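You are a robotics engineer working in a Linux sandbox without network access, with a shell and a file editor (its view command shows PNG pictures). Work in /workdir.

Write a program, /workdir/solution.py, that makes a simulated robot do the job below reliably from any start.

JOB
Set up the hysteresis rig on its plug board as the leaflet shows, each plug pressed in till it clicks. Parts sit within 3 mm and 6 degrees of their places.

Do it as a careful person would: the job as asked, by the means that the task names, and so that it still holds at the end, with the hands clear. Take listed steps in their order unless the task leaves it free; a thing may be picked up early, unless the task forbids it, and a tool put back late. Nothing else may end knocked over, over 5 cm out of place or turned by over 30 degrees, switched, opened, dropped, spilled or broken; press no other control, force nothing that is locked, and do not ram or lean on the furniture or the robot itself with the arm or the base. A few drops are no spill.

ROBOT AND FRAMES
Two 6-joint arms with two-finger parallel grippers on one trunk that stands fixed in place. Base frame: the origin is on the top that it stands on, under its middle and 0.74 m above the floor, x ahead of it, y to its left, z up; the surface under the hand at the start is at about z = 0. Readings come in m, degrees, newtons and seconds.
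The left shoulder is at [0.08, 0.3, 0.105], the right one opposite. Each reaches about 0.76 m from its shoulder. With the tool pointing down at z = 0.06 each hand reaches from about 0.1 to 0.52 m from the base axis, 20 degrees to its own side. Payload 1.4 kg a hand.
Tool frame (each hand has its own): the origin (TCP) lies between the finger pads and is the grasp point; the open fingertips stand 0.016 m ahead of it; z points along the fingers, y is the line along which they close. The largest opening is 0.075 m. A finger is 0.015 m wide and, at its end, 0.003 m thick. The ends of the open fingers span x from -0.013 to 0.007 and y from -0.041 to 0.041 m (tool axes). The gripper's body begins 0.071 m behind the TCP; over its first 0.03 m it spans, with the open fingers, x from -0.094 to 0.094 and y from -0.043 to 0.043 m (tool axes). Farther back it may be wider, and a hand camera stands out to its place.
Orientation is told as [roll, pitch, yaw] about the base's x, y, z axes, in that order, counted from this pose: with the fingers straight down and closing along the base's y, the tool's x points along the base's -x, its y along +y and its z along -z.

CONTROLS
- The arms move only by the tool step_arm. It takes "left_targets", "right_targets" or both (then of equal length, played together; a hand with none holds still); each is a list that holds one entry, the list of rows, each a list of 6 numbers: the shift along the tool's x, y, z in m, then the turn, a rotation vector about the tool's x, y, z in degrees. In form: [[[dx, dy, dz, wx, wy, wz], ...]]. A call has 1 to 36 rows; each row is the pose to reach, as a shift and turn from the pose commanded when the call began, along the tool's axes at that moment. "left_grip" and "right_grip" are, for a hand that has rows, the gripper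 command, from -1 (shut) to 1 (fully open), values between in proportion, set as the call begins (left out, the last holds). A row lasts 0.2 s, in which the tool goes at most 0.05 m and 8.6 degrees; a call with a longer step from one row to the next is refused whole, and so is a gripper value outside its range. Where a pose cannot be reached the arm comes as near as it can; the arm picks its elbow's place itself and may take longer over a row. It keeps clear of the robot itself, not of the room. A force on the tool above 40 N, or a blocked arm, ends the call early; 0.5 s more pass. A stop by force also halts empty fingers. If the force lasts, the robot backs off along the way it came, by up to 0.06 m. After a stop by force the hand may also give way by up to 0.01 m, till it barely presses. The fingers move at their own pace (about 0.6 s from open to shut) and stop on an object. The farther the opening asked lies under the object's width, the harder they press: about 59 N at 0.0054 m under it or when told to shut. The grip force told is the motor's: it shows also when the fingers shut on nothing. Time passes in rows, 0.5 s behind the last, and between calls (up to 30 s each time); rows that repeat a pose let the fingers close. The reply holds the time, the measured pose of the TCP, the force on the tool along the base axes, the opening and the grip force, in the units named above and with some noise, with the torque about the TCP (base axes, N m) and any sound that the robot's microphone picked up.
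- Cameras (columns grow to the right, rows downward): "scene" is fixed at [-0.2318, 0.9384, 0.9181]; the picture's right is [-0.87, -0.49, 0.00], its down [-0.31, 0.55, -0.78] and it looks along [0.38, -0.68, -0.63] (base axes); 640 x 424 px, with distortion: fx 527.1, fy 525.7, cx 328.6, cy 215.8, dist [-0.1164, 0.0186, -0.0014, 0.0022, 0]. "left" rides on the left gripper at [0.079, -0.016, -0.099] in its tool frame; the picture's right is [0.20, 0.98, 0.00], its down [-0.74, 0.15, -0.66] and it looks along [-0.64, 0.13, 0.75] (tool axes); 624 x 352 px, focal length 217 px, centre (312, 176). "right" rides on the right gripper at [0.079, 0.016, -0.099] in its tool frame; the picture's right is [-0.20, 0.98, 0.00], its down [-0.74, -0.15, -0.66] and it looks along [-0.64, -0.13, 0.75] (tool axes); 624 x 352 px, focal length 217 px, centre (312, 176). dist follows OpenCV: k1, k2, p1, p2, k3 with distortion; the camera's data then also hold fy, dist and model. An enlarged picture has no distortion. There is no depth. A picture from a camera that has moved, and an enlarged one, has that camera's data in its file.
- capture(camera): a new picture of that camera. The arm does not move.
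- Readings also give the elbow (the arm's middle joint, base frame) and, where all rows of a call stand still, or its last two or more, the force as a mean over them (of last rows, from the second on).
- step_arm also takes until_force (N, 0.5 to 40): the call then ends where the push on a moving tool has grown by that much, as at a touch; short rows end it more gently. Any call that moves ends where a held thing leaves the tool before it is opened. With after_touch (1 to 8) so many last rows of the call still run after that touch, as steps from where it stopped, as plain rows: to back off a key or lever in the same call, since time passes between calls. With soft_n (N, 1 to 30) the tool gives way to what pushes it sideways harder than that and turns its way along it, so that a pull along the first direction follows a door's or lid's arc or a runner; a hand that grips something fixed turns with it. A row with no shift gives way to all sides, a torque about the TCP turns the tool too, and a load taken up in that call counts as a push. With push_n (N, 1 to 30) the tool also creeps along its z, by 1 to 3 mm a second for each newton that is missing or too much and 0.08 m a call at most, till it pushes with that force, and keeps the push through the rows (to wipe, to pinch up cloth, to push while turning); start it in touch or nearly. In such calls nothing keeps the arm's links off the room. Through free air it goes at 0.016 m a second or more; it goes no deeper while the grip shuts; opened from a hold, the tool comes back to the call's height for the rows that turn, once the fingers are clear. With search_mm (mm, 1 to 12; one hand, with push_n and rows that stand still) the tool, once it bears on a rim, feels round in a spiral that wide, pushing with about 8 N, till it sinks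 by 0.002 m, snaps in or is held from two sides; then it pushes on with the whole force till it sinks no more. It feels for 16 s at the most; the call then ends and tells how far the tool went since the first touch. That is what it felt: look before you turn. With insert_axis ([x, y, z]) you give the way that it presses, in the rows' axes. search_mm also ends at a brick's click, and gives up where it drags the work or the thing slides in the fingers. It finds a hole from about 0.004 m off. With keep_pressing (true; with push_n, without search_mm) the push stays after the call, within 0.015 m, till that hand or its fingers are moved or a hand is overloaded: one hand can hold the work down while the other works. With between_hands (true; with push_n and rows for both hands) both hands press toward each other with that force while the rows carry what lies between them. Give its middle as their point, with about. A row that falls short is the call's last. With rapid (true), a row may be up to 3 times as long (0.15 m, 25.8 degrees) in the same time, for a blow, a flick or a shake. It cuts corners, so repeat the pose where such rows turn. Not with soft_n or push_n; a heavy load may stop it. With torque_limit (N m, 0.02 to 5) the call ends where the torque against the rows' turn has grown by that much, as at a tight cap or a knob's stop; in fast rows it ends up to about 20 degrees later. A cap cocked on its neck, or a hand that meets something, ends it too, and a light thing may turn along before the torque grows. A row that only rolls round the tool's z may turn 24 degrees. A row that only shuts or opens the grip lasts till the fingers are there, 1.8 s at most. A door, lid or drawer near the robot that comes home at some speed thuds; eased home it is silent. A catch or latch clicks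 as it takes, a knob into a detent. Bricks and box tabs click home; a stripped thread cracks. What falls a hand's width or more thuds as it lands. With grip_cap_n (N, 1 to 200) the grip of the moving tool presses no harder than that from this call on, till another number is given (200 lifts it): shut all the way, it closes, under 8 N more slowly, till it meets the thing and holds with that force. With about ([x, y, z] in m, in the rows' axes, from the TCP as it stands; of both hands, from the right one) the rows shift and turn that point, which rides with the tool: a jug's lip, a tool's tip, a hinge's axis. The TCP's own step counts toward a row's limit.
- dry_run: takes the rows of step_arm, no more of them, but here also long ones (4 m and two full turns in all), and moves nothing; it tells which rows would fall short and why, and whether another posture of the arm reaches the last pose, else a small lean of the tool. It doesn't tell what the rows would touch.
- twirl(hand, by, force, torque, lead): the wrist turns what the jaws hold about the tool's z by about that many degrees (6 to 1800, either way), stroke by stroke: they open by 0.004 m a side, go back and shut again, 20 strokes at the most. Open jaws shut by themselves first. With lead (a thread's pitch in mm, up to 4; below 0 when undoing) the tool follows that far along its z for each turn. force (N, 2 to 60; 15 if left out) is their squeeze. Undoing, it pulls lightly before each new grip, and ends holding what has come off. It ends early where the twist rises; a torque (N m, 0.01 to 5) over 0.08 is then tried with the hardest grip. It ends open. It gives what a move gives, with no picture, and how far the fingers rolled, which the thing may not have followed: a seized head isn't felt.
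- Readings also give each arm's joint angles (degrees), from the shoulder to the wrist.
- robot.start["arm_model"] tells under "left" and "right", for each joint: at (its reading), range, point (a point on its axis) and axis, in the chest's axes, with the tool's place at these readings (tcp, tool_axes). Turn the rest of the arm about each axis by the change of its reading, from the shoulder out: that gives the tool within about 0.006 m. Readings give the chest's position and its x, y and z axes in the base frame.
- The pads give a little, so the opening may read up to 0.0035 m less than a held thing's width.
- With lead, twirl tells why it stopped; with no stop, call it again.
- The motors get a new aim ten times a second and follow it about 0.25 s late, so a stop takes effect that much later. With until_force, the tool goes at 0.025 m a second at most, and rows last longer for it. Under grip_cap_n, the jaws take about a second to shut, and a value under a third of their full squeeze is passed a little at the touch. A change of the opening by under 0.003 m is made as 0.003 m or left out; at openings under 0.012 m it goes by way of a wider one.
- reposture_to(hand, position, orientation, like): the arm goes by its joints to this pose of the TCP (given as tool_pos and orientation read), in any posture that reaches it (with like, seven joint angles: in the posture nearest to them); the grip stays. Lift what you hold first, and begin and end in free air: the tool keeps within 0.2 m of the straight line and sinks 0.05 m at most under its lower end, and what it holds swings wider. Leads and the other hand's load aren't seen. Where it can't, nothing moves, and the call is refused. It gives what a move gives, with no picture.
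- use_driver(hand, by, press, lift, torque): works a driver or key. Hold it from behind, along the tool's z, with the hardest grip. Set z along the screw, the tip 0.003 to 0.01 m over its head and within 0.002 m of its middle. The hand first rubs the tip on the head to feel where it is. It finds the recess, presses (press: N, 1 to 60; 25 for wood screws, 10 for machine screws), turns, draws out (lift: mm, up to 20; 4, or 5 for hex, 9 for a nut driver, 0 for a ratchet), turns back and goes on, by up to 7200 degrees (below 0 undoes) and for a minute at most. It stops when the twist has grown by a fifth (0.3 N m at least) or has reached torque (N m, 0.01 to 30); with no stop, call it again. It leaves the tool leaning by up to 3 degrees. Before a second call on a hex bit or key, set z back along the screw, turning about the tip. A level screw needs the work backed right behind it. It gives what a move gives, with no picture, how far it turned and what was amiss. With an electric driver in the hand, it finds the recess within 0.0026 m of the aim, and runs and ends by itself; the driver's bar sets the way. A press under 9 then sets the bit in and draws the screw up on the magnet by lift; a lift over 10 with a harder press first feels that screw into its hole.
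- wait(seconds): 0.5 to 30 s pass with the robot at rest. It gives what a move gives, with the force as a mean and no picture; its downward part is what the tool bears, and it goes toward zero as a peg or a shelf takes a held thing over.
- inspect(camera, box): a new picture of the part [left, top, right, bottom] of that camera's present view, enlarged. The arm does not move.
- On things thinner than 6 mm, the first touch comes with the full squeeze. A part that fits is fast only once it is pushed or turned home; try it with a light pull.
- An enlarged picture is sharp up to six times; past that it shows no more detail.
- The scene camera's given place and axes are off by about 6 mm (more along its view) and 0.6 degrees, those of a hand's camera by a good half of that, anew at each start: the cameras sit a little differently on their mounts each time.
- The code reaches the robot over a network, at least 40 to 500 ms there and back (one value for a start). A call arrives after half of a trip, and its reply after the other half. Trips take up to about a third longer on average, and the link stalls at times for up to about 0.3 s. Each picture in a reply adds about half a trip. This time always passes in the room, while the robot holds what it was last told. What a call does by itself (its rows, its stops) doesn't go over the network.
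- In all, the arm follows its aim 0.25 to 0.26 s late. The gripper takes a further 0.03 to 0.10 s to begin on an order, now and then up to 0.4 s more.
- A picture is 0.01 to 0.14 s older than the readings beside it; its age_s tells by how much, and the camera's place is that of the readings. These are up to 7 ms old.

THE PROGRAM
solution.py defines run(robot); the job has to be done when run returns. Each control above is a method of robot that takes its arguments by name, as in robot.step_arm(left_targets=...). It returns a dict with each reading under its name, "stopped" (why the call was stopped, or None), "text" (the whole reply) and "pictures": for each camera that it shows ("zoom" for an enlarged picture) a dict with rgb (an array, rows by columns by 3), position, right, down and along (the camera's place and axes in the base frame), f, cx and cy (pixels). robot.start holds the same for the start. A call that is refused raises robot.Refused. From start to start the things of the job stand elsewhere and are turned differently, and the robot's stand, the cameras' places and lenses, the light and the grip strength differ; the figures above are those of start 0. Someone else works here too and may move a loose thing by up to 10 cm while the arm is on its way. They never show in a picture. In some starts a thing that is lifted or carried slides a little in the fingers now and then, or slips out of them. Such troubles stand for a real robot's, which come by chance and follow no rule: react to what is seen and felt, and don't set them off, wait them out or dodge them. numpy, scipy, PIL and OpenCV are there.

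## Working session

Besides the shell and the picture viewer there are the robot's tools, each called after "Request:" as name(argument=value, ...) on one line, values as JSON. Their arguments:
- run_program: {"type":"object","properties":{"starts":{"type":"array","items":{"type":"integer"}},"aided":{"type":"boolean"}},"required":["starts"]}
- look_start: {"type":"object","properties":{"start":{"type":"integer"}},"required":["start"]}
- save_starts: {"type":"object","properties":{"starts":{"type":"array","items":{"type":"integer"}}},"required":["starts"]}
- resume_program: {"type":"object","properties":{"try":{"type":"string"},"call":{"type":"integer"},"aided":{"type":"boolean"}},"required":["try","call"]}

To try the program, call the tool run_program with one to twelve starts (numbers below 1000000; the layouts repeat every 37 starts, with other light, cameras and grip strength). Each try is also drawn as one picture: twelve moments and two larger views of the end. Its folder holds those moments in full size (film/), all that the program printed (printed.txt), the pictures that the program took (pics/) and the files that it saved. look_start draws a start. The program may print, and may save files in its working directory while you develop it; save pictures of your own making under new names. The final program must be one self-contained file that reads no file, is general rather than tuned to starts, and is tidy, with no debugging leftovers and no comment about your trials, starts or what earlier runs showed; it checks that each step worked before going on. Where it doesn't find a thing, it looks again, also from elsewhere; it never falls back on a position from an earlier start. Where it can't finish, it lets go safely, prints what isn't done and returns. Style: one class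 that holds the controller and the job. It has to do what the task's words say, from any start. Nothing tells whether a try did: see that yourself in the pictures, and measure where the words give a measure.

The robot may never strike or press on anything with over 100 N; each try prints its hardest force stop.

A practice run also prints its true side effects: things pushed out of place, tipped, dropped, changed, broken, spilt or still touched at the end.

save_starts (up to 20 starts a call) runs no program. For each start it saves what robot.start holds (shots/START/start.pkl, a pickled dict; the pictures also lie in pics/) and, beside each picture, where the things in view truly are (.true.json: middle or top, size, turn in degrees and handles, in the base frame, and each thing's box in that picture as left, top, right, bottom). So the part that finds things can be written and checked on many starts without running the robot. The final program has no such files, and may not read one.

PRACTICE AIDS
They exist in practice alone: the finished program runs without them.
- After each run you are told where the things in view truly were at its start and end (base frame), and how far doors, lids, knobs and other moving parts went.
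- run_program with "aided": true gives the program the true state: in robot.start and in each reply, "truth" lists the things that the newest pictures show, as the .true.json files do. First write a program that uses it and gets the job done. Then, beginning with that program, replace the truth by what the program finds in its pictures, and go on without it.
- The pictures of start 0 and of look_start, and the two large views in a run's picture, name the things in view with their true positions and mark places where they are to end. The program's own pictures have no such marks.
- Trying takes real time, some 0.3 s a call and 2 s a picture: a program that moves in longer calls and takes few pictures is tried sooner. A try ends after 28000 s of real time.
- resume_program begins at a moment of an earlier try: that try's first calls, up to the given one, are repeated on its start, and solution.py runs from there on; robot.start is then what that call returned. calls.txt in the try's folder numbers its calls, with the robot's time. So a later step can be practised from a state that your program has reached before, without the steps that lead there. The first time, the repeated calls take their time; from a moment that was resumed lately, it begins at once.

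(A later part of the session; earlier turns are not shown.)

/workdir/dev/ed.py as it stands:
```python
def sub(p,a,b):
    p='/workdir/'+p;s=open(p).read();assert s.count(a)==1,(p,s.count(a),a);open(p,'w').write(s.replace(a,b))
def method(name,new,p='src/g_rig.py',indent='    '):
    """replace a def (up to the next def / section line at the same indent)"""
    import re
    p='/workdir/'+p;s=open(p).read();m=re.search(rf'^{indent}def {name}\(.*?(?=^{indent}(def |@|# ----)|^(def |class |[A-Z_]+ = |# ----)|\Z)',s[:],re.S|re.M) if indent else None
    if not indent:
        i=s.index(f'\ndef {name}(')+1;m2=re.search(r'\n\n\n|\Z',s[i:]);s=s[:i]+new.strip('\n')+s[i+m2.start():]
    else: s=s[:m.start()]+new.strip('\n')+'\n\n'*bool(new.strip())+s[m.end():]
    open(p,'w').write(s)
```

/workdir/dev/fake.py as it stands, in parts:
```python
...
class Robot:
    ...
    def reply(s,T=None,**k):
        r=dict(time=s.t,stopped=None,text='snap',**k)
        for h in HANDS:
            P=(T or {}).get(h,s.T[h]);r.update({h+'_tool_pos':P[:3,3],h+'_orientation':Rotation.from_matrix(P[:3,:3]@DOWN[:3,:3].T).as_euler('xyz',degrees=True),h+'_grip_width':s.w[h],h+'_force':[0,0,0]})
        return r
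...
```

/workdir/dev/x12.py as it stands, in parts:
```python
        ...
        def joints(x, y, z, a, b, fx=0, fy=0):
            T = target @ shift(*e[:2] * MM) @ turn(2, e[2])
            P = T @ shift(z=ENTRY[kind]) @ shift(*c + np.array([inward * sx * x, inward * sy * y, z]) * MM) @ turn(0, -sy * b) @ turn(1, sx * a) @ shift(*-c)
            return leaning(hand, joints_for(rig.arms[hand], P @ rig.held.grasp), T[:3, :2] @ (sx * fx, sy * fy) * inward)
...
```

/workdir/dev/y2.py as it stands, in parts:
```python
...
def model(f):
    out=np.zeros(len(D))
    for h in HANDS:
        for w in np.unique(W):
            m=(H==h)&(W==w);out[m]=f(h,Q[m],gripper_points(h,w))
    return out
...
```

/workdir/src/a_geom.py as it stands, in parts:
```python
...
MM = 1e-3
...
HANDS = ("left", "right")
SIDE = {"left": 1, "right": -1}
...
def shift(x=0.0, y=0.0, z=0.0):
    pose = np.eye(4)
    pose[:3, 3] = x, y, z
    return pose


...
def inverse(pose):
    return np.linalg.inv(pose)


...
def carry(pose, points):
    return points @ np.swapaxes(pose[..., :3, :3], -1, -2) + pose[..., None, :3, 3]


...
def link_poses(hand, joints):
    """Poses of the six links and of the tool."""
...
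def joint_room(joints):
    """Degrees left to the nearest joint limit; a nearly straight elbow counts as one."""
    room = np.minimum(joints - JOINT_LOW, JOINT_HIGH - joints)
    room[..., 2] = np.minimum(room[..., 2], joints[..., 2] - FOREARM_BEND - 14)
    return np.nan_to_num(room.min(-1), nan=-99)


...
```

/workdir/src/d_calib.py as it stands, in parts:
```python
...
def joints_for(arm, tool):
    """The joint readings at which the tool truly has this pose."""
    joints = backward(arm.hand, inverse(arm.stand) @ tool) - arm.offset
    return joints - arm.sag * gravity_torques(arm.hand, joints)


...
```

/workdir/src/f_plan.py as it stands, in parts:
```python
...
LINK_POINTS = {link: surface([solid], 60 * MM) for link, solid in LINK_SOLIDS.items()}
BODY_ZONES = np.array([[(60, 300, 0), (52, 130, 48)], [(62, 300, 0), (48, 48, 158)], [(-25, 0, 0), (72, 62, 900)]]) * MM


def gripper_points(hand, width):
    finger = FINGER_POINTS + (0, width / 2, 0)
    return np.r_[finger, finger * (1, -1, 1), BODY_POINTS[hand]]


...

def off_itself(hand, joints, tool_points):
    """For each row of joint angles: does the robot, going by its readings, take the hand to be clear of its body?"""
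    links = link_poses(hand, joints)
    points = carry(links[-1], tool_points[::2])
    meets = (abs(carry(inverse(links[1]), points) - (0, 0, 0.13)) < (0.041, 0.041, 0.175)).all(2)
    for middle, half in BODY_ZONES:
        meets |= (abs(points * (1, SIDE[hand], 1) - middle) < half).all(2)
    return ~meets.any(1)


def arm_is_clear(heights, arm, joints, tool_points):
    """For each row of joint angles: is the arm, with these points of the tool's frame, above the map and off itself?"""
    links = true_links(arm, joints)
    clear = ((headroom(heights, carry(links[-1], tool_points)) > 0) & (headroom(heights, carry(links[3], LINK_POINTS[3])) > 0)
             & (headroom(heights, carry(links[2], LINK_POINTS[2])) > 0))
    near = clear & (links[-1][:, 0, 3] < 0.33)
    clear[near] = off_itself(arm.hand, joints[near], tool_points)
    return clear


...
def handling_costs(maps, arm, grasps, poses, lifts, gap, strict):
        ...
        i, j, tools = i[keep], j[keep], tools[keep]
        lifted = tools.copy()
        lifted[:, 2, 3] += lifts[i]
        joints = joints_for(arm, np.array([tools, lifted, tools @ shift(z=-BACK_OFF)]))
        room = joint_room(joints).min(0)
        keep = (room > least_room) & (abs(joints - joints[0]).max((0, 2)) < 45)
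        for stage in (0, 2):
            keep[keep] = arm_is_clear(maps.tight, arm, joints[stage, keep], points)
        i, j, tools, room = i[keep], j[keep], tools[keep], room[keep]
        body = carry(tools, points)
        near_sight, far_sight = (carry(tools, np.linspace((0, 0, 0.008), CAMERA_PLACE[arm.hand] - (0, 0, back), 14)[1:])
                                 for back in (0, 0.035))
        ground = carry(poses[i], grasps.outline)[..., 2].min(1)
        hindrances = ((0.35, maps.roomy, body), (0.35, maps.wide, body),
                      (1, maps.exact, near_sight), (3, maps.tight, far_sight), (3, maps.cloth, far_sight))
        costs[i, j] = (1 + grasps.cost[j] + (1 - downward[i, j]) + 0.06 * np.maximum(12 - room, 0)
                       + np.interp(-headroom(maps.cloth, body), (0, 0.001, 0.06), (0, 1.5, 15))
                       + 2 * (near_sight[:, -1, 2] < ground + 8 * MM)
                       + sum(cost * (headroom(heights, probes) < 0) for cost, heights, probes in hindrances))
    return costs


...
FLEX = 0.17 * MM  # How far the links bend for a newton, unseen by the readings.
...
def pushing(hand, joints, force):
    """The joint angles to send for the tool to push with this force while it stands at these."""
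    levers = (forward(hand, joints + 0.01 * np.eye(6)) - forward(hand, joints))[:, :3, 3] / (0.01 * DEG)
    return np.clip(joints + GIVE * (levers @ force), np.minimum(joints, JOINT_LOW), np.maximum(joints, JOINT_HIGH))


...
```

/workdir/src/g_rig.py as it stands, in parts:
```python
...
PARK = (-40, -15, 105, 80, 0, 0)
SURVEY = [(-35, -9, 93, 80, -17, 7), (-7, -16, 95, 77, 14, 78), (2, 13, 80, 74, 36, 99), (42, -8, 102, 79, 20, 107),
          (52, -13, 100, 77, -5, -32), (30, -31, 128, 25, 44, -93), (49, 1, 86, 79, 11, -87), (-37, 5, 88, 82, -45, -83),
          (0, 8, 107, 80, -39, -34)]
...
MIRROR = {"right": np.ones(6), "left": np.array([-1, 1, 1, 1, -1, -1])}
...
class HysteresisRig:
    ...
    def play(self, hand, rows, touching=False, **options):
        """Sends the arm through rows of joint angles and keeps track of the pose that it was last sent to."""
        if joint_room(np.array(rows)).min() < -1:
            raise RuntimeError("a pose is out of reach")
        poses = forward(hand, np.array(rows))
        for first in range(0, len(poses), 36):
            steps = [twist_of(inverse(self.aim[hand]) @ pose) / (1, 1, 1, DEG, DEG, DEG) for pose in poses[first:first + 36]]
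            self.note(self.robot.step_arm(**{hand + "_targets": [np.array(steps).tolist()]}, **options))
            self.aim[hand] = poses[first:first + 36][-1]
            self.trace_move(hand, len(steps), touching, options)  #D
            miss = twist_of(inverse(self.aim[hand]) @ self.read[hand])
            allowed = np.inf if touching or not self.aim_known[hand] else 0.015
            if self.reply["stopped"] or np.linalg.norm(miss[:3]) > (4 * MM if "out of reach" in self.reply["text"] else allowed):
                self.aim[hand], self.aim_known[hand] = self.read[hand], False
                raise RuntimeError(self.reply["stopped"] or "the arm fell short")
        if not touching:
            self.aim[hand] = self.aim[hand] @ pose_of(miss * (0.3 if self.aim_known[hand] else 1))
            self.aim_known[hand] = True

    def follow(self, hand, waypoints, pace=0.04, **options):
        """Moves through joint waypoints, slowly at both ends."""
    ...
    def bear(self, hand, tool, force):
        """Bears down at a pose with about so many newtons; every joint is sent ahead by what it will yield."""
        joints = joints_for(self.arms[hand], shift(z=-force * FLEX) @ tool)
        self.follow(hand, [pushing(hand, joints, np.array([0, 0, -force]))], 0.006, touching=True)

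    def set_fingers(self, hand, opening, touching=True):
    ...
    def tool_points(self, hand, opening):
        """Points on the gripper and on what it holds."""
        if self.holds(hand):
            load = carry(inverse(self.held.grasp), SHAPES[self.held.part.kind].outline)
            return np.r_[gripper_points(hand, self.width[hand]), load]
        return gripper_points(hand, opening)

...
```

```bash
cd /workdir; sed -n 610,880p src/g_rig.py
```

```text
            self.trace("line up", distance=distance / MM, angle=angle)  #D
            if distance < 2 * MM and angle < 1.5:
                break
        return target

    def lower(self, target, heights):
        """Lowers the part by these heights over its seat; returns where it went in, or None if it is held up."""
        hand = self.held.hand
        for index, height in enumerate(heights):
            self.bring(target @ shift(z=height), 0.005, touching=True)
            self.trace("feel", height=height / MM, lag=self.lag(hand) / MM)  #D
            if self.lag(hand) > (1.6 * BLOCKED if index else BLOCKED):
                return None
            target = shift(*0.5 * (self.read[hand] - self.aim[hand])[:2, 3]) @ target
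        return target

    def dab_in(self, place, seat):
        """Dabs the plug at its socket till it sinks in; each miss is looked at and tells where to try next."""
        hand, pins = self.held.hand, ENTRY["link"]
        misses, drift = [], np.zeros(3)
        for dab in range(MOST_DABS):
            if dab % 6 == 0:
                target = self.line_up(place, seat)
            aimed = likeliest_socket(self.held.grasp[:3, 1], misses, self.rng)
            x, y, yaw = aimed - drift
            spot = target @ shift(x * MM, y * MM) @ turn(2, yaw)
            self.ease_to(hand, spot @ shift(z=pins + 4 * MM) @ self.held.grasp, touching=True)
            entered = self.lower(spot, [pins - 7 * MM])
            if entered is not None:
                return entered
            self.bear(hand, spot @ shift(z=pins - 5 * MM) @ self.held.grasp, 9)
            reached = inverse(self.sight_target(place, seat)) @ self.tool(hand) @ inverse(self.held.grasp) @ shift(z=-pins)
            self.trace("miss" if reached[2, 3] > -4 * MM else "sunk", aimed=aimed, at=offset_of(reached), off=twist_of(reached)[2:5] / (MM, DEG, DEG))  #D
            if reached[2, 3] < -4 * MM:
                return shift(*((self.tool(hand) @ inverse(self.held.grasp))[:2, 3] - spot[:2, 3]) / 2) @ spot
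            stray = offset_of(reached) - aimed
            misses += [aimed + stray] + [aimed] * bool(misfit(stray) > 1.5)
            drift += 0.3 * np.clip(stray, -1.5, 1.5)
            rising = spot @ np.array([shift(z=pins), shift(z=pins + 8 * MM)]) @ self.held.grasp
            self.follow(hand, joints_for(self.arms[hand], rising), 0.02, touching=True)
        return None

    def slide_in(self, place, seat):
        """Tips the part into its close-fitting seat, by one corner after another till it sinks in."""
        hand, kind = self.held.hand, self.held.part.kind
        heights, points, first = self.heights(), gripper_points(hand, self.width[hand]), ENTRY[kind] - 7 * MM

        def way(signs):
            return tipped_way(self.arms[hand], kind, target, self.held.grasp, signs)

        def room(signs):
            joints = way(signs)
            clear = arm_is_clear(heights, self.arms[hand], np.nan_to_num(joints[:2]), points).all()
            return joint_room(joints).min() if clear else -1

        target = self.sight_target(place, seat)
        corners = sorted(itertools.product((-1, 1), repeat=2), key=room, reverse=True)
        for signs in ([signs for signs in corners if room(signs) > 1] * MOST_TIPS)[:MOST_TIPS]:
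            self.follow(hand, way(signs)[:1], 0.02, touching=True)
            for _ in range(2):
                target = self.sight_target(place, seat)
                self.ease_to(hand, true_tool(self.arms[hand], way(signs)[0]))
            for joints in way(signs)[1:]:
                self.follow(hand, [joints], 0.006, touching=True)
            entered = self.lower(target, np.linspace(first, 0, 1 + int(np.ceil(first / 0.011 - 0.01))))
            self.trace("tipped", signs=signs, room=room(signs), entered=entered is not None)  #D
            if entered is not None:
                return entered
            self.bring(target @ shift(z=ENTRY[kind] + 0.01), 0.008, touching=True)
        return None

    def press(self, hand, tool):
        """Presses down at this pose, harder and harder, till a plug clicks, and eases off again."""
        for force in range(8, 37, 4):
            if not self.clicked and self.reply[hand + "_force"][2] < 31:
                self.bear(hand, shift(z=PROUD) @ tool, force)
                last = force  #D
        self.trace("press", depth=locals().get("last", 0), clicked=self.clicked, force=self.reply[hand + "_force"], off=dd(tool, self.tool(hand)))  #D
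        self.follow(hand, [joints_for(self.arms[hand], tool)], 0.012, touching=True)

    def touch(self, hand, part, poke):
        """Brings the shut fingertips just over a part; returns the pose in which they touch it."""
        self.trace("poke", part.kind, hand=hand, tool=part.pose @ poke)  #D
        self.shunned.append((hand, part.pose @ poke))
        self.travel(hand, joints_for(self.arms[hand], part.pose @ poke @ shift(z=-BACK_OFF)))
        self.way_out[hand] = part.pose @ poke @ shift(z=-BACK_OFF)
        tool = self.sight(hand, part) @ poke
        self.line(hand, shift(z=0.014) @ tool, **self.grip(hand, 0))
        self.line(hand, shift(z=2 * MM) @ tool, 0.008, touching=True)
        return tool

    def lift_off(self, hand, tool):
        self.line(hand, shift(z=0.014) @ tool, touching=True)
        self.line(hand, self.way_out.pop(hand), **self.grip(hand, LOOKING))

    def press_home(self, goal):
        """Presses a plug that stands in its socket with the shut fingertips, as nearly from above as an arm can."""
        plug, maps = goal.part, self.maps(goal.part)
        costs = np.array([self.place_costs(maps, hand, plug.kind, POKES, [plug], 0)[0] for hand in HANDS])
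        if costs.min() == np.inf:
            raise RuntimeError(f"no way to press the {NAMES[plug.kind]}")
        hand, self.clicked = HANDS[costs.min(1).argmin()], False
        tool = self.touch(hand, plug, POKES.tool[costs.min(0).argmin()])
        self.press(hand, shift(z=-self.height_of(goal)) @ tool)
        self.lift_off(hand, tool)
        self.sight(hand, plug)
        self.trace("poked", clicked=self.clicked, height=self.height_of(goal) / MM)  #D
        goal.home = self.clicked or self.height_of(goal) < 0.4 * PROUD
        if not goal.home:
            raise RuntimeError(f"the {NAMES[plug.kind]} does not click")

    def drag(self, part):
        """Draws a part that no hand can get round, with the shut fingertips on its top, to where it can be taken."""
        kind, around, over = part.kind, self.maps(part), self.maps(None)
        body, outline = carry(part.pose, SHAPES[kind].solids[0].corners), carry(part.pose, SHAPES[kind].outline)
        top = shift(*body.mean(0)[:2], body[:, 2].max() - PLUG_TOP)
        moves = [move for move in DRAGS
                 if headroom(around.exact, outline + np.linspace(0, move[:3, 3], 6)[1:, None]).min() > -2 * MM]
        ends, tops = ([Record(pose=move @ pose, on=None) for move in (np.eye(4), *moves)]
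                      for pose in (part.pose, shift(z=4 * MM) @ top))
        taking = np.hstack([self.place_costs(around, hand, kind, GRASPS[kind], ends, FINGER_GAPS[0]) for hand in HANDS])
        touching = np.array([self.place_costs(over, hand, kind, POKES, tops, 0) for hand in HANDS])
        costs = (touching[:, :1] + touching - logsumexp(-taking, axis=1)[:, None])[:, 1:]
        if not np.isfinite(costs).any():
            return
        side, move, poke = np.unravel_index(costs.argmin(), costs.shape)
        hand, move = HANDS[side], moves[move]
        tool = self.touch(hand, part, inverse(part.pose) @ top @ POKES.tool[poke])
        self.bear(hand, tool, 6)
        self.bear(hand, move @ tool, 6)
        self.trace("dragged", move=move, force=self.reply[hand + "_force"], off=dd(move @ tool, self.tool(hand)))  #D
        part.pose, self.way_out[hand] = move @ part.pose, move @ self.way_out[hand]
        self.lift_off(hand, move @ tool)

    def height_of(self, goal):
        """How far a goal's part was last seen to stand above its place."""
        return (inverse(self.slabs["board"] @ goal.pose) @ goal.part.pose)[2, 3]

    def insert(self, place, heights):
        """Puts the held part into a socket, into the cradle or onto the core; if it will not go in, it stays held."""
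        hand, part = self.held.hand, self.held.part
        seat, above = inverse(self.slabs[place.on]) @ place.pose, shift(z=ENTRY[part.kind] + 0.018)
        self.shunned.append((hand, place.pose @ self.held.grasp))
        self.travel(hand, joints_for(self.arms[hand], place.pose @ above @ self.held.grasp))
        self.way_out[hand], self.clicked = place.pose @ above @ self.held.grasp, False
        target = (self.dab_in if part.kind in SOCKETS else self.slide_in)(place, seat)
        clicks = place.goal is not None and part.kind in SOCKETS
        if target is not None and clicks:
            self.press(hand, target @ self.held.grasp)
        elif target is not None:
            self.bring(target @ shift(z=-1.5 * MM), 0.004, touching=True)
        if target is None or self.lag(hand) > 9 * MM:
            self.trace("REFUSED", part.kind, lag=self.lag(hand) / MM)  #D
            self.held.doubted = True
            return self.leave(hand)
        self.shunned.pop()
        part.pose, part.on = self.slabs[place.on] @ seat, place.on
        if clicks:
            place.goal.part, place.goal.home = part, self.clicked
        self.release(target, heights)
        if not clicks:
            self.sight(hand, part)
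            self.claim(part)
        self.trace("placed", part.kind, on=place.on, goal=place.goal and place.goal.home, clicked=self.clicked, miss=twist_of(inverse(self.slabs[place.on] @ seat) @ part.pose) / (MM, MM, MM, DEG, DEG, DEG))  #D

    def transfer(self, goals):
        """Brings a part to one of these goals, or one station nearer to it."""
        if self.held and (self.held.troubles > 1 or all(goal.kind != self.held.part.kind for goal in goals)):
            self.put_away()
            raise RuntimeError("a part had to be put aside")
        plan = self.best_plan(goals)
        if plan and not self.held:
            if not self.pick(plan):
                return
            if self.best_place(plan)[0] > plan.cost:
                self.shunned.append((plan.hand, plan.next.pose @ plan.grasp))
                plan = self.best_plan([plan.goal])
        if not plan:
            stuck = [part for part in self.loose_parts() if any(goal.kind == part.kind for goal in goals)]
            if stuck and not self.held:
                self.drag(stuck[self.rng.integers(len(stuck))])
            raise RuntimeError("there was no way to bring the " + " or the ".join(sorted({NAMES[goal.kind] for goal in goals})))
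        place = self.best_place(plan)[1]
        self.trace("place", plan.part.kind, cost=self.best_place(plan)[0], on=place.on, goal=place.goal is not None, pose=place.pose, tool=place.pose @ self.held.grasp)  #D
        (self.insert if place.on else self.set_down)(place, plan.maps.roomy)

    def put_away(self):
        """Sets the held part down on free ground by feel, however it lies in the fingers."""
        hand, part = self.held.hand, self.held.part
        maps = self.maps(part)
        places = self.places_for(part, None, maps, 1500)
        cost, place = self.best_place(Record(places=places, arrived=np.array([3 * place.extra for place in places]), maps=maps))
        tool = place.pose @ self.held.grasp if cost < np.inf else self.held.origin
        self.travel(hand, joints_for(self.arms[hand], shift(z=0.03) @ tool))
        self.way_out[hand] = shift(z=0.03) @ tool
        for height in np.arange(0.022, -0.009, -0.002):
            self.line(hand, shift(z=height) @ tool, touching=True)
            if self.lag(hand) > 3 * MM or self.reply[hand + "_force"][2] > 8:
                break
        part.pose = self.tool(hand) @ inverse(self.held.grasp)
        self.release(part.pose, maps.tight)

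    # ------------------------------------------------------------ the job

    def recover(self):
        """Gets both hands out of where they are, and notes whether the part is still held."""
        if self.held:
            self.held.troubles += 1
            self.set_fingers(self.held.hand, 0)
            if self.width[self.held.hand] < 0.006:
                self.parts = self.standing()
                self.held = None
        for hand in HANDS:
            self.leave(hand)

    def advance(self):
        """Does the next thing that the leaflet asks for; returns False once everything is seen to be in place."""
        for step in self.steps:
            undone = [goal for goal in step if not goal.home]
            standing = [goal for goal in undone if goal.part]
            if standing and not self.held:
                self.press_home(standing[0])
            elif undone:
                self.transfer([goal for goal in undone if not goal.part])
            if undone:
                return True
        self.check_goals(self.look_around((self.slabs["board"] @ shift(z=0.05))[:3, 3], 3, 0.3))
        if not all(goal.home for goal in self.goals()):
            raise RuntimeError("a part has left its place")
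        return False

    def work(self):
        troubles, surveyed = 0, False
        for _ in range(MOST_TRANSFERS):
            try:
                if not surveyed:
                    self.recover()
                    self.survey()
                    surveyed = True
                if not self.advance():
                    break
            except Exception as trouble:
                print("Looking again:", trouble)
                self.trace("TROUBLE", str(trouble), "" if type(trouble) is RuntimeError else traceback.format_exc())  #D
                troubles, surveyed = troubles + 1, False
                if troubles >= MOST_TROUBLES:
                    break
        self.finish()

    def finish(self):
        """Lets go of what is held, takes the hands clear and tells what is not done."""
        self.attempt(self.recover)
        if self.held:
            self.attempt(self.put_away)
        for hand in HANDS:
            self.attempt(self.park, hand)
        undone = [NAMES[goal.kind] for goal in self.goals() if not goal.home]
        print("Not in place: " + ", ".join(undone) if undone else "The hysteresis rig is set up.")

    def attempt(self, action, *arguments):
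        try:
            action(*arguments)
        except Exception as trouble:
            print("While taking the hands clear:", trouble)


def run(robot):
    HysteresisRig(robot).work()
```

```bash
cd /workdir; cat src/a_geom.py; cat dev/y2.py; cat dev/y4.py
```

```text
"""Sets up the hysteresis rig on its plug board.

Poses are 4 x 4 matrices in the table's frame, in metres; shapes are written in millimetres and angles in degrees.
"""
import itertools
from types import SimpleNamespace as Record

import cv2
import numpy as np
from scipy.spatial import ConvexHull
from scipy.spatial.transform import Rotation
from scipy.special import logsumexp

MM = 1e-3
DEG = np.pi / 180
HANDS = ("left", "right")
SIDE = {"left": 1, "right": -1}
OTHER = {"left": "right", "right": "left"}


# ---------------------------------------------------------------- poses

def shift(x=0.0, y=0.0, z=0.0):
    pose = np.eye(4)
    pose[:3, 3] = x, y, z
    return pose


def turn(axis, degrees):
    """Rotation about axis 0, 1 or 2; an array of angles gives an array of poses."""
    angle = np.asarray(degrees, float) * DEG
    pose = np.zeros(angle.shape + (4, 4))
    i, j = (axis + 1) % 3, (axis + 2) % 3
    pose[..., axis, axis] = pose[..., 3, 3] = 1
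    pose[..., i, i] = pose[..., j, j] = np.cos(angle)
    pose[..., j, i] = np.sin(angle)
    pose[..., i, j] = -np.sin(angle)
    return pose


def inverse(pose):
    return np.linalg.inv(pose)


def pose_of(twist):
    """Pose from a shift and a rotation vector."""
    pose = shift(*twist[:3])
    pose[:3, :3] = cv2.Rodrigues(np.array(twist[3:], float))[0]
    return pose


def twist_of(pose):
    return np.r_[pose[:3, 3], Rotation.from_matrix(pose[:3, :3]).as_rotvec()]


def apart(a, b):
    """Distance and angle between two poses."""
    twist = twist_of(inverse(a) @ b)
    return np.linalg.norm(twist[:3]), np.linalg.norm(twist[3:]) / DEG


def carry(pose, points):
    return points @ np.swapaxes(pose[..., :3, :3], -1, -2) + pose[..., None, :3, 3]


def unit(vectors):
    return vectors / (np.linalg.norm(vectors, axis=-1, keepdims=True) + 1e-12)


def stiffness(millimetres, degrees):
    """Information matrix of a pose from its standard deviations, given for all axes or for each."""
    return np.diag(np.r_[np.ones(3) * millimetres * MM, np.ones(3) * degrees * DEG] ** -2.0)


def loosened(information, slack):
    """What is left of a measurement's information when its viewpoint has this slack (an information matrix)."""
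    return information - information @ np.linalg.solve(information + slack, information)


DOWN = turn(1, 180)


# ---------------------------------------------------------------- the arms

UPPER_ARM, FOREARM, FOREARM_BEND, WRIST, HAND, CRANK = 0.264, 0.2523, 13.77, 0.0739, 0.1666, 0.043
JOINT_LOW = np.array([-100, -85, 8, -88, -88, -118.0])
JOINT_HIGH = np.array([100, 110, 170, 88, 88, 118.0])
LINK_MASSES = ((1, 1.2, 0.13), (2, 1.0, 0.125), (3, 0.45, 0.06), (4, 0.4, 0.03), (5, 0.7, 0.075))


def arm_root(hand):
    return np.array([0.06, 0.3 * SIDE[hand], 0.105])


def link_poses(hand, joints):
    """Poses of the six links and of the tool."""
    q = np.moveaxis(np.asarray(joints, float), -1, 0)
    steps = (shift(*arm_root(hand)) @ turn(2, q[0]), shift(x=0.02) @ turn(1, q[1]),
             shift(z=UPPER_ARM) @ turn(1, q[2] - FOREARM_BEND), shift(z=FOREARM) @ turn(1, q[3] + FOREARM_BEND),
             shift(z=WRIST) @ turn(0, q[4]), turn(2, -q[5]), shift(CRANK, 0, HAND))
    return list(itertools.accumulate(steps, np.matmul))


def forward(hand, joints):
    return link_poses(hand, joints)[-1]


def backward(hand, tool):
    """Joint angles for one tool pose or many; NaN where the arm is too short."""
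    wrist = tool[..., :3, 3] - HAND * tool[..., :3, 2] - CRANK * tool[..., :3, 0] - arm_root(hand)
    swing = np.arctan2(wrist[..., 1], wrist[..., 0]) / DEG
    local = turn(2, -swing) @ tool
    lean = -np.arcsin(np.clip(local[..., 1, 2], -1, 1)) / DEG
    pitch = np.arctan2(local[..., 0, 2], local[..., 2, 2]) % (2 * np.pi)
    rest = turn(0, -lean) @ turn(1, -pitch / DEG) @ local
    roll = -np.arctan2(rest[..., 1, 0], rest[..., 0, 0]) / DEG
    out = np.hypot(wrist[..., 0], wrist[..., 1]) - 0.02 - WRIST * np.sin(pitch)
    up = wrist[..., 2] - WRIST * np.cos(pitch)
    cosine = (out ** 2 + up ** 2 - UPPER_ARM ** 2 - FOREARM ** 2) / (2 * UPPER_ARM * FOREARM)
    bend = np.arccos(np.where(abs(cosine) < 1, cosine, np.nan))
    shoulder = (np.arctan2(out, up) - np.arctan2(FOREARM * np.sin(bend), UPPER_ARM + FOREARM * np.cos(bend))) / DEG
    elbow = bend / DEG + FOREARM_BEND
    return np.stack([swing, shoulder, elbow, pitch / DEG - shoulder - elbow, lean, roll], -1)


def joint_room(joints):
    """Degrees left to the nearest joint limit; a nearly straight elbow counts as one."""
    room = np.minimum(joints - JOINT_LOW, JOINT_HIGH - joints)
    room[..., 2] = np.minimum(room[..., 2], joints[..., 2] - FOREARM_BEND - 14)
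    return np.nan_to_num(room.min(-1), nan=-99)


def gravity_torques(hand, joints):
    links = link_poses(hand, joints)
    torques = np.zeros(np.shape(joints))
    for joint, column in ((1, 1), (2, 1), (3, 1), (4, 0)):
        axis = links[joint][..., :3, column]
        for link, mass, along in LINK_MASSES[joint - 1:]:
            lever = links[link][..., :3, 3] + along * links[link][..., :3, 2] - links[joint][..., :3, 3]
            torques[..., joint] += 9.81 * mass * (axis[..., 1] * lever[..., 0] - axis[..., 0] * lever[..., 1])
    return torques


exec(open('/workdir/dev/lib.py').read())
import re,collections
D=sum((pickle.load(open(f,'rb')) for f in sorted(glob.glob('/workdir/runs/046_*/dry.pkl'))),[])
def label(t):
    if 'every row' in t: return 0
    rows=re.search(r'short: row ([\d, ]+)\(',t).group(1)
    if '5' not in rows: return 0
    if 'body' in t and 'no clear' in t: return 1
    if 'body' in t and rows.strip()=='5': return 2
    return 3
Y=np.array([label(d[3]) for d in D]);SH=np.array([float(re.search(r'short by ([\d.]+) m',d[3]).group(1)) if 'short by' in d[3] else 0 for d in D])
H=np.array([d[0] for d in D]);W=np.array([d[1] for d in D]);Q=np.array([d[2] for d in D])
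def model(f):
    out=np.zeros(len(D))
    for h in HANDS:
        for w in np.unique(W):
            m=(H==h)&(W==w);out[m]=f(h,Q[m],gripper_points(h,w))
    return out
if __name__=='__main__':
    P=model(off_itself)>0
    for y in range(4): print(y,(Y==y).sum(),'model says clear',(P&(Y==y)).sum())
    for i in np.flatnonzero(P&((Y==1)|(Y==2)))[:40]:
        T=forward(H[i],Q[i]);q=Q[i]*MIRROR[H[i]];L=link_poses(H[i],Q[i]);s=(1,SIDE[H[i]],1)
        print(Y[i],H[i][0],q.round().astype(int),(T[:3,3]*s*1000).round().astype(int),'wrist',(L[4][:3,3]*s*1000).round().astype(int),SH[i])
exec(open('/workdir/dev/y3.py').read().split("def run(")[0])
pts=np.stack([carry(L[-1][i],gripper_points('left',W[i])) for i in range(len(Y))])*1000;print(pts.shape)
FIX=[('l1',(0,0,0),(0,0,264),45),('w',(60,300,0),(60,300,100),50),('w',(60,210,25),(60,390,25),36)]
def run(pts,FIX,sym):
    loc=[np.einsum('nij,npi->npj',F[c[0]][:,:3,:3],pts-F[c[0]][:,None,:3,3]*1000) for c in FIX];x0=np.array([[*a,*b,r] for _,a,b,r in FIX],float)
    near=[]
    for p,c in zip(loc,x0):
        d=segdist(p,0*p,c[:3],c[3:6]-c[:3])[0];near.append(np.take_along_axis(p,np.argsort(d,1)[:,:14,None],1))
    P=np.stack(near,1)
    def ev(x,soft,temp):
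        x=x.reshape(-1,7);n,s,t,v=segdist(P,0*P,x[:,None,:3],x[:,None,3:6]-x[:,None,:3]);g=n-x[:,None,6]
        lo=g.min((1,2));w=np.exp(-(g-lo[:,None,None])/soft);z=w.sum((1,2));d=lo-soft*np.log(z);w/=z[:,None,None]
        sign=np.where(Y,-1,1);p=1/(1+np.exp(np.clip(-sign*d/temp,-50,50)));w=w*(-p*(1-p)/(.003+p)*sign/temp)[:,None,None]
        G=np.c_[-((w*(1-t))[...,None]*v).sum((0,2)),-((w*t)[...,None]*v).sum((0,2)),-w.sum((0,2))]
        return -np.log(.003+p).sum()+.003*((x-x0)**2).sum(),(G+.006*(x-x0)).ravel(),lo
    x=x0.ravel()
    for soft,temp in ((2,6),(.5,2.5)):
        x=minimize(lambda x:ev(x,soft,temp)[:2],x,jac=True,method='L-BFGS-B',options=dict(maxiter=100)).x;d=ev(x,soft,temp)[2]
        print([((Y&(d>m)).sum(),(~Y&(d<m)).sum()) for m in (0,3,5,8,12)])
    print(x.reshape(-1,7).round().astype(int));return d
d=run(pts,FIX,0);d=run(pts[:,::2],FIX,0)
d=run(pts,FIX+[('w',(19,0,0),(-66,0,490),22)],0)
for i in np.flatnonzero(Y&(d>8))[:25]: print(H[i][0],W[i],Qm[i].round().astype(int),(L[-1][i,:3,3]*1000).round().astype(int),round(d[i]),SH[i])
```

```bash
cd /workdir; export OMP_NUM_THREADS=1; cat > /tmp/e1.py <<'EOF'
exec(open('/workdir/dev/ed.py').read())
sub('src/f_plan.py','''BODY_ZONES = np.array([[(60, 300, 0), (52, 130, 48)], [(62, 300, 0), (48, 48, 158)], [(-25, 0, 0), (72, 62, 900)]]) * MM
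''','''# What the robot keeps its left hand clear of, as rods with two ends and a radius: upper arm, column, foot and trunk.
BODY_RODS = np.array([(0, 1, -8, -35, 8, 259, 42), (41, 304, 4, 60, 300, 96, 54), (70, 223, 44, 64, 382, 32, 33),
                      (18, 13, 0, -116, -5, 475, 25)]) * MM
''')
sub('src/f_plan.py','''def off_itself(hand, joints, tool_points):
    """For each row of joint angles: does the robot, going by its readings, take the hand to be clear of its body?"""
    links = link_poses(hand, joints)
    points = carry(links[-1], tool_points[::2])
    meets = (abs(carry(inverse(links[1]), points) - (0, 0, 0.13)) < (0.041, 0.041, 0.175)).all(2)
    for middle, half in BODY_ZONES:
        meets |= (abs(points * (1, SIDE[hand], 1) - middle) < half).all(2)
    return ~meets.any(1)
''','''def body_room(hand, joints, tool_points):
    """For each row of joint angles: how far the robot, going by its readings, takes the hand to be from its body."""
    links, room = link_poses(hand, joints), np.full(len(joints), np.inf)
    near = links[-1][:, 0, 3] < 0.35
    frames = [inverse(links[1][near]) @ links[-1][near]] + [links[-1][near]] * 3
    for rod, frame in zip(BODY_RODS, frames):
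        points, axis = carry(frame, tool_points) * (1, SIDE[hand], 1) - rod[:3], rod[3:6] - rod[:3]
        points -= np.clip(points @ axis / (axis @ axis), 0, 1)[..., None] * axis
        room[near] = np.minimum(room[near], np.sqrt(np.einsum("ijk,ijk->ij", points, points).min(1)) - rod[6])
    return room
''')
sub('src/f_plan.py','''    near = clear & (links[-1][:, 0, 3] < 0.33)
    clear[near] = off_itself(arm.hand, joints[near], tool_points)
''','''    clear[clear] = body_room(arm.hand, joints[clear], tool_points) > 6 * MM
''')
EOF
python /tmp/e1.py; bash dev/build.sh debug 0; cat dev/lib.py | head -20; cat dev/build.sh; cat > /tmp/y5.py <<'EOF'
__name__='x'
exec(open('/workdir/dev/y2.py').read())
import time
t=time.time();P=model(body_room)*1000;print(time.time()-t,len(P),len(gripper_points('left',.02)))
B=(Y==1)|(Y==2);C=Y==0
print(B.sum(),C.sum())
for m in (0,3,6,8,12,16,20,30): print(m,(B&(P>m)).sum(),(C&(P<m)).sum())
for h in HANDS: print(h, body_room(h,np.array([PARK,*SURVEY])*MIRROR[h],gripper_points(h,.019))*1000)
EOF
python /tmp/y5.py
```

```text
import sys,pickle,glob,time,os,json
for f in sorted(glob.glob('/workdir/src/[a-z]_*.py')): exec(compile(open(f).read(),f,'exec'))
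np.set_printoptions(suppress=True,linewidth=170,precision=2)
def campose(p):
    u,_,v=np.linalg.svd(np.c_[p['right'],p['down'],p['along']]);T=shift(*p['position']);T[:3,:3]=u@v;return T
def mkview(p,pose=None,obst=(),cast=np.ones(3)):
    im=p['rgb']
    return Record(image=cv2.GaussianBlur(im,(0,0),.6),blurred=cv2.GaussianBlur(im,(0,0),1.8),f=p['f'],centre=np.array([p['cx'],p['cy']])-.5,pose=campose(p) if pose is None else pose,obstacles=list(obst),labels=labelled(im,cast))
LC=np.array([(170,190,150),(255,255,255),(0,0,0),(110,160,200),(0,230,240),(0,120,255),(0,160,0),(0,0,220),(230,40,0),(120,0,120)],np.uint8)
def dd(A,B): return np.r_[(B[:3,3]-A[:3,3])*1000,Rotation.from_matrix(B[:3,:3]@A[:3,:3].T).as_rotvec()/DEG]
def draw(v,items,S=2,gamma=1,obst=(),pose=None):
    im=cv2.resize((255*(v.image[...,::-1]/255.)**gamma).astype('u1'),None,fx=S,fy=S,interpolation=cv2.INTER_CUBIC)
    for sh,T in items:
        f=features(v,sh,T,list(obst)+v.obstacles);px,_=project(v,carry(inverse(v.pose)@T,f.point))
        for p,k in zip(px,f.kind): cv2.circle(im,tuple(np.round(((p+.5)*S-.5)*16).astype(int)),16,[(255,0,255),(255,255,0),(0,255,0),(0,0,255)][int(k)],-1,cv2.LINE_AA,4)
    return im
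def mont(ims,cols,name=None):
    h=max(i.shape[0] for i in ims);w=max(i.shape[1] for i in ims)
    o=np.zeros(((len(ims)+cols-1)//cols*h,cols*w,3),np.uint8)
    for k,i in enumerate(ims): o[k//cols*h:k//cols*h+i.shape[0],k%cols*w:k%cols*w+i.shape[1]]=i
#!/bin/bash
# usage: build.sh debug [STOP_AT] | final | files...
cd /workdir
if [ "$1" = debug ]; then cat src/[a-g]_*.py dev/dbg.py | sed "s/^STOP_AT = .*/STOP_AT = ${2:-4}/;s/^FIRST_STEP = .*/FIRST_STEP = ${3:-0}/" > solution.py
elif [ "$1" = final ]; then cat src/[a-g]_*.py | sed '/#D$/d' > solution.py
else cat "$@" > solution.py; fi
python -c "import ast;ast.parse(open('solution.py').read())"; python -m pyflakes solution.py 2>/dev/null | head
0.28634190559387207 7200 215
1544 5045
0 197 119
3 111 233
6 68 400
8 44 556
12 27 847
16 20 1167
20 15 1482
30 10 2172
left [ 74.58 104.77 200.23    inf 161.53 138.77    inf 190.54    inf 142.35]
right [ 74.58 104.77 200.23    inf 161.53 138.77    inf 190.54    inf 142.35]
```

```bash
cd /workdir; export OMP_NUM_THREADS=1; cat > /tmp/e1.py <<'EOF'
exec(open('/workdir/dev/ed.py').read())
sub('src/f_plan.py','''tool_points) > 6 * MM
''','''tool_points) > 7 * MM
''')
sub('src/f_plan.py','''        i, j, tools, room = i[keep], j[keep], tools[keep], room[keep]
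''','''        i, j, tools, joints, room = i[keep], j[keep], tools[keep], joints[0, keep], room[keep]
''')
sub('src/f_plan.py','''                       + 2 * (near_sight[:, -1, 2] < ground + 8 * MM)
''','''                       + np.interp(body_room(arm.hand, joints, points[::3]), (0.01, 0.03), (1.5, 0))
                       + 2 * (near_sight[:, -1, 2] < ground + 8 * MM)
''')
sub('src/g_rig.py','''        joints = joints_for(self.arms[hand], shift(z=-force * FLEX) @ tool)
        self.follow(hand, [pushing(hand, joints, np.array([0, 0, -force]))], 0.006, touching=True)
''','''        joints = pushing(hand, joints_for(self.arms[hand], shift(z=-force * FLEX) @ tool), np.array([0, 0, -force]))
        if body_room(hand, joints[None], gripper_points(hand, self.width[hand]))[0] > 5 * MM:
            self.follow(hand, [joints], 0.006, touching=True)
''')
sub('src/g_rig.py','''                self.aim[hand], self.aim_known[hand] = self.read[hand], False
                raise''','''                # A hand that presses reads far from where it was sent to, even where that was not quite reached.
                if self.reply["stopped"] or not touching:
                    self.aim[hand] = self.read[hand]
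                self.aim_known[hand] = False
                raise''')
sub('src/g_rig.py','''            clear = arm_is_clear(heights, self.arms[hand], np.nan_to_num(joints[:2]), points).all()
            return joint_room(joints).min() if clear else -1
''','''            clear = arm_is_clear(heights, self.arms[hand], np.nan_to_num(joints[:2]), points).all()
            return min(joint_room(joints).min(), body_room(hand, joints, points).min() / MM - 3) if clear else -1
''')
EOF
python /tmp/e1.py; bash dev/build.sh debug 0; grep -n "out of reach\|fell short" -r runs/044_*/trace.txt | head -20; ls runs | tail -30; cat dev/dbg.py
```

```text
runs/044_start26/trace.txt:528:644   move r 4 T [14.9  5.  21.4  1.8 -7.5 -1.2] F [-5.  -0.1 12. ] w35.3  right hand out of reach, approached as far as the arm can: row 1 (row 1: the arm would meet the robot's body; short by 0.003 m and 1.0 degrees)
runs/044_start26/trace.txt:529:644 TROUBLE the arm fell short 
runs/044_start32/trace.txt:575:614   move r 2  [-1.8 -1.6  4.2 -0.1  0.1 -0.4] F [-0.2 -0.5  1.3] w42.1  right hand out of reach, approached as far as the arm can: row 1 (row 1: the arm would meet the robot's body; short by 0.003 m and 0.0 degrees)
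runs/044_start32/trace.txt:576:614 TROUBLE the arm fell short 
041_start7
041_start8
042_start41
042_start45
042_start50
042_start51
042_start56
042_start58
042_start60
042_start61
043_start25
043_start26
043_start27
043_start28
043_start29
043_start30
043_start31
043_start32
043_start33
043_start34
043_start35
043_start36
044_start26
044_start27
044_start32
044_start34
045_start1
046_start1
046_start2
046_start3


import pickle, time, traceback, zlib, base64
np.set_printoptions(suppress=True, linewidth=200, precision=1)
def dd(A, B): return np.r_[(B[:3,3]-A[:3,3])*1000, Rotation.from_matrix(B[:3,:3]@A[:3,:3].T).as_rotvec()/DEG]
def fmt(v):
    if isinstance(v, np.ndarray) and v.shape == (4, 4): return f"{(v[:3,3]*1000).round().astype(int)} z{v[:3,2]} x{v[:3,0]}"
    if isinstance(v, (float, np.floating)): return f"{v:.3g}"
    if isinstance(v, list): return str(np.array(v))
    return str(v)
class Counted:
    def __init__(self, robot): self.r, self.start, self.Refused, self.n = robot, robot.start, robot.Refused, 0
    def __getattr__(self, name):
        def call(**kw):
            reply = getattr(self.r, name)(**kw); self.n += 1; return reply
        return call
RESUME = None
class Debug(HysteresisRig):
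    def __init__(self, robot):
        self.out = open('trace.txt', 'w'); self.views = []; self.states = []; robot = Counted(robot)
        if RESUME:
            vars(self).update(pickle.loads(zlib.decompress(base64.b85decode(RESUME)))); self.robot = robot; robot.n = self.calls; self.resumed = True; self.snapshot('resume')
        else: HysteresisRig.__init__(self, robot); self.steps = self.steps[FIRST_STEP:]
    def save(self, tag):
        self.calls = self.robot.n
        d = {k: v for k, v in vars(self).items() if k not in ('robot', 'out', 'views', 'states')}; d['reply'] = {k: v for k, v in self.reply.items() if k not in ('pictures', 'truth')}
        d['lens'] = {h: {**l, 'rgb': np.zeros(l['rgb'].shape, 'u1')} for h, l in self.lens.items()}
        open(f'snap_{self.calls}.z', 'wb').write(zlib.compress(pickle.dumps(d), 1)); print(f"{self.reply['time']:.0f} SNAP {self.calls} {tag}", file=self.out)
    def transfer(self, goals): self.save('transfer'); return HysteresisRig.transfer(self, goals)
    def insert(self, place, *a): self.place = place; self.save('insert'); return HysteresisRig.insert(self, place, *a)
    def survey(self):
        if vars(self).pop('resumed', False): return
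        self.save('survey'); return HysteresisRig.survey(self)
    def recover(self):
        if 'resumed' not in vars(self): HysteresisRig.recover(self)
    def trace(self, *tags, **values):
        print(f"{self.reply['time']:.0f}", *tags, *(f"{k}={fmt(v)}" for k, v in values.items()), file=self.out, flush=True)
        if tags[0] in ('pick', 'place', 'TROUBLE'): self.snapshot(tags[0])
        if tags[0] == 'TROUBLE' and (STOP_AT and sum(s['tag'] == 'TROUBLE' for s in self.states) >= STOP_AT): raise KeyboardInterrupt
    def snapshot(self, tag):
        self.states.append(dict(tag=tag, time=self.reply['time'], views=len(self.views), errors=self.errors, slabs=dict(self.slabs), mounts=self.mounts, cast=self.cast, joints=dict(self.joints), width=dict(self.width),
            parts=[dict(kind=p.kind, pose=p.pose, on=p.on, merit=p.merit, goal=next((i for i, g in enumerate(self.goals()) if g.part is p), None), held=bool(self.held and self.held.part is p)) for p in self.parts],
            held=self.held and {k: v for k, v in vars(self.held).items() if k != 'part'}, cloth=cv2.imencode('.png', (self.cloth*1000).astype('u1'))[1], shunned=list(self.shunned)))
    def trace_move(self, hand, rows, touching, options):
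        r = self.reply; extra = ' | '.join(l for l in r['text'].split('\n') if l and not l.startswith(('left_', 'right_', 'chest', 'time', 'left joints', 'right joints')))
        self.trace('  move', hand[0], rows, 'T'*touching, dd(self.aim[hand], self.read[hand]), 'F', np.array(r[hand+'_force']), f"w{self.width[hand]*1000:.1f}", r['stopped'] or '', extra[:200])
    def trace_view(self, view):
        view.index = len(self.views)
        if not view.whole and len(self.slabs): self.trace('  pict', view.index, view.hand[0], dd(self.aim[view.hand], self.read[view.hand]))
        self.views.append(dict(hand=view.hand, joints=view.joints, f=view.f, centre=view.centre, pose=view.pose, whole=view.whole, width=self.width[view.hand], tool=self.tool(view.hand), fits=[], time=self.reply['time'], state=len(self.states)))
    def trace_fit(self, view, kind, pose, found, obstacles, tag=''):
        self.views[view.index]['fits'].append(dict(kind=kind, before=pose, pose=found.pose, score=found.score, tag=tag, obstacles=[s.corners.astype('f4') for s in obstacles]))
        m = shift(*SHAPES[kind].middle) if kind in NAMES else inverse(pose) @ shift(*self.tool(view.hand)[:2, 3], pose[2, 3])
        self.trace(' fit', view.index, tag, kind, f"{found.score:.2f} n{found.count:.0f} c{found.share:.2f}", dd(pose @ m, found.pose @ m))
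    def trace_parts(self):
        self.trace('parts', *(f"{p.kind}{'^'*bool(p.on)}:{p.merit:.2f}{(middle_of(p)*1000).round().astype(int)}" for p in self.parts)); self.snapshot('parts')
STOP_AT = 4
FIRST_STEP = 0
def run(robot):
    rig = Debug(robot)
    try: globals().get('experiment', Debug.work)(rig)
    except KeyboardInterrupt: print('stopped for debugging')
    except Exception: traceback.print_exc(limit=-4); print(traceback.format_exc(), file=rig.out)
    finally:
        rig.snapshot('end'); rig.out.close(); pickle.dump(dict(views=rig.views, states=rig.states), open('log.pkl', 'wb'))
        print('done', sum(bool(g.home) for g in rig.goals()), 'cpu', round(time.process_time()))
```

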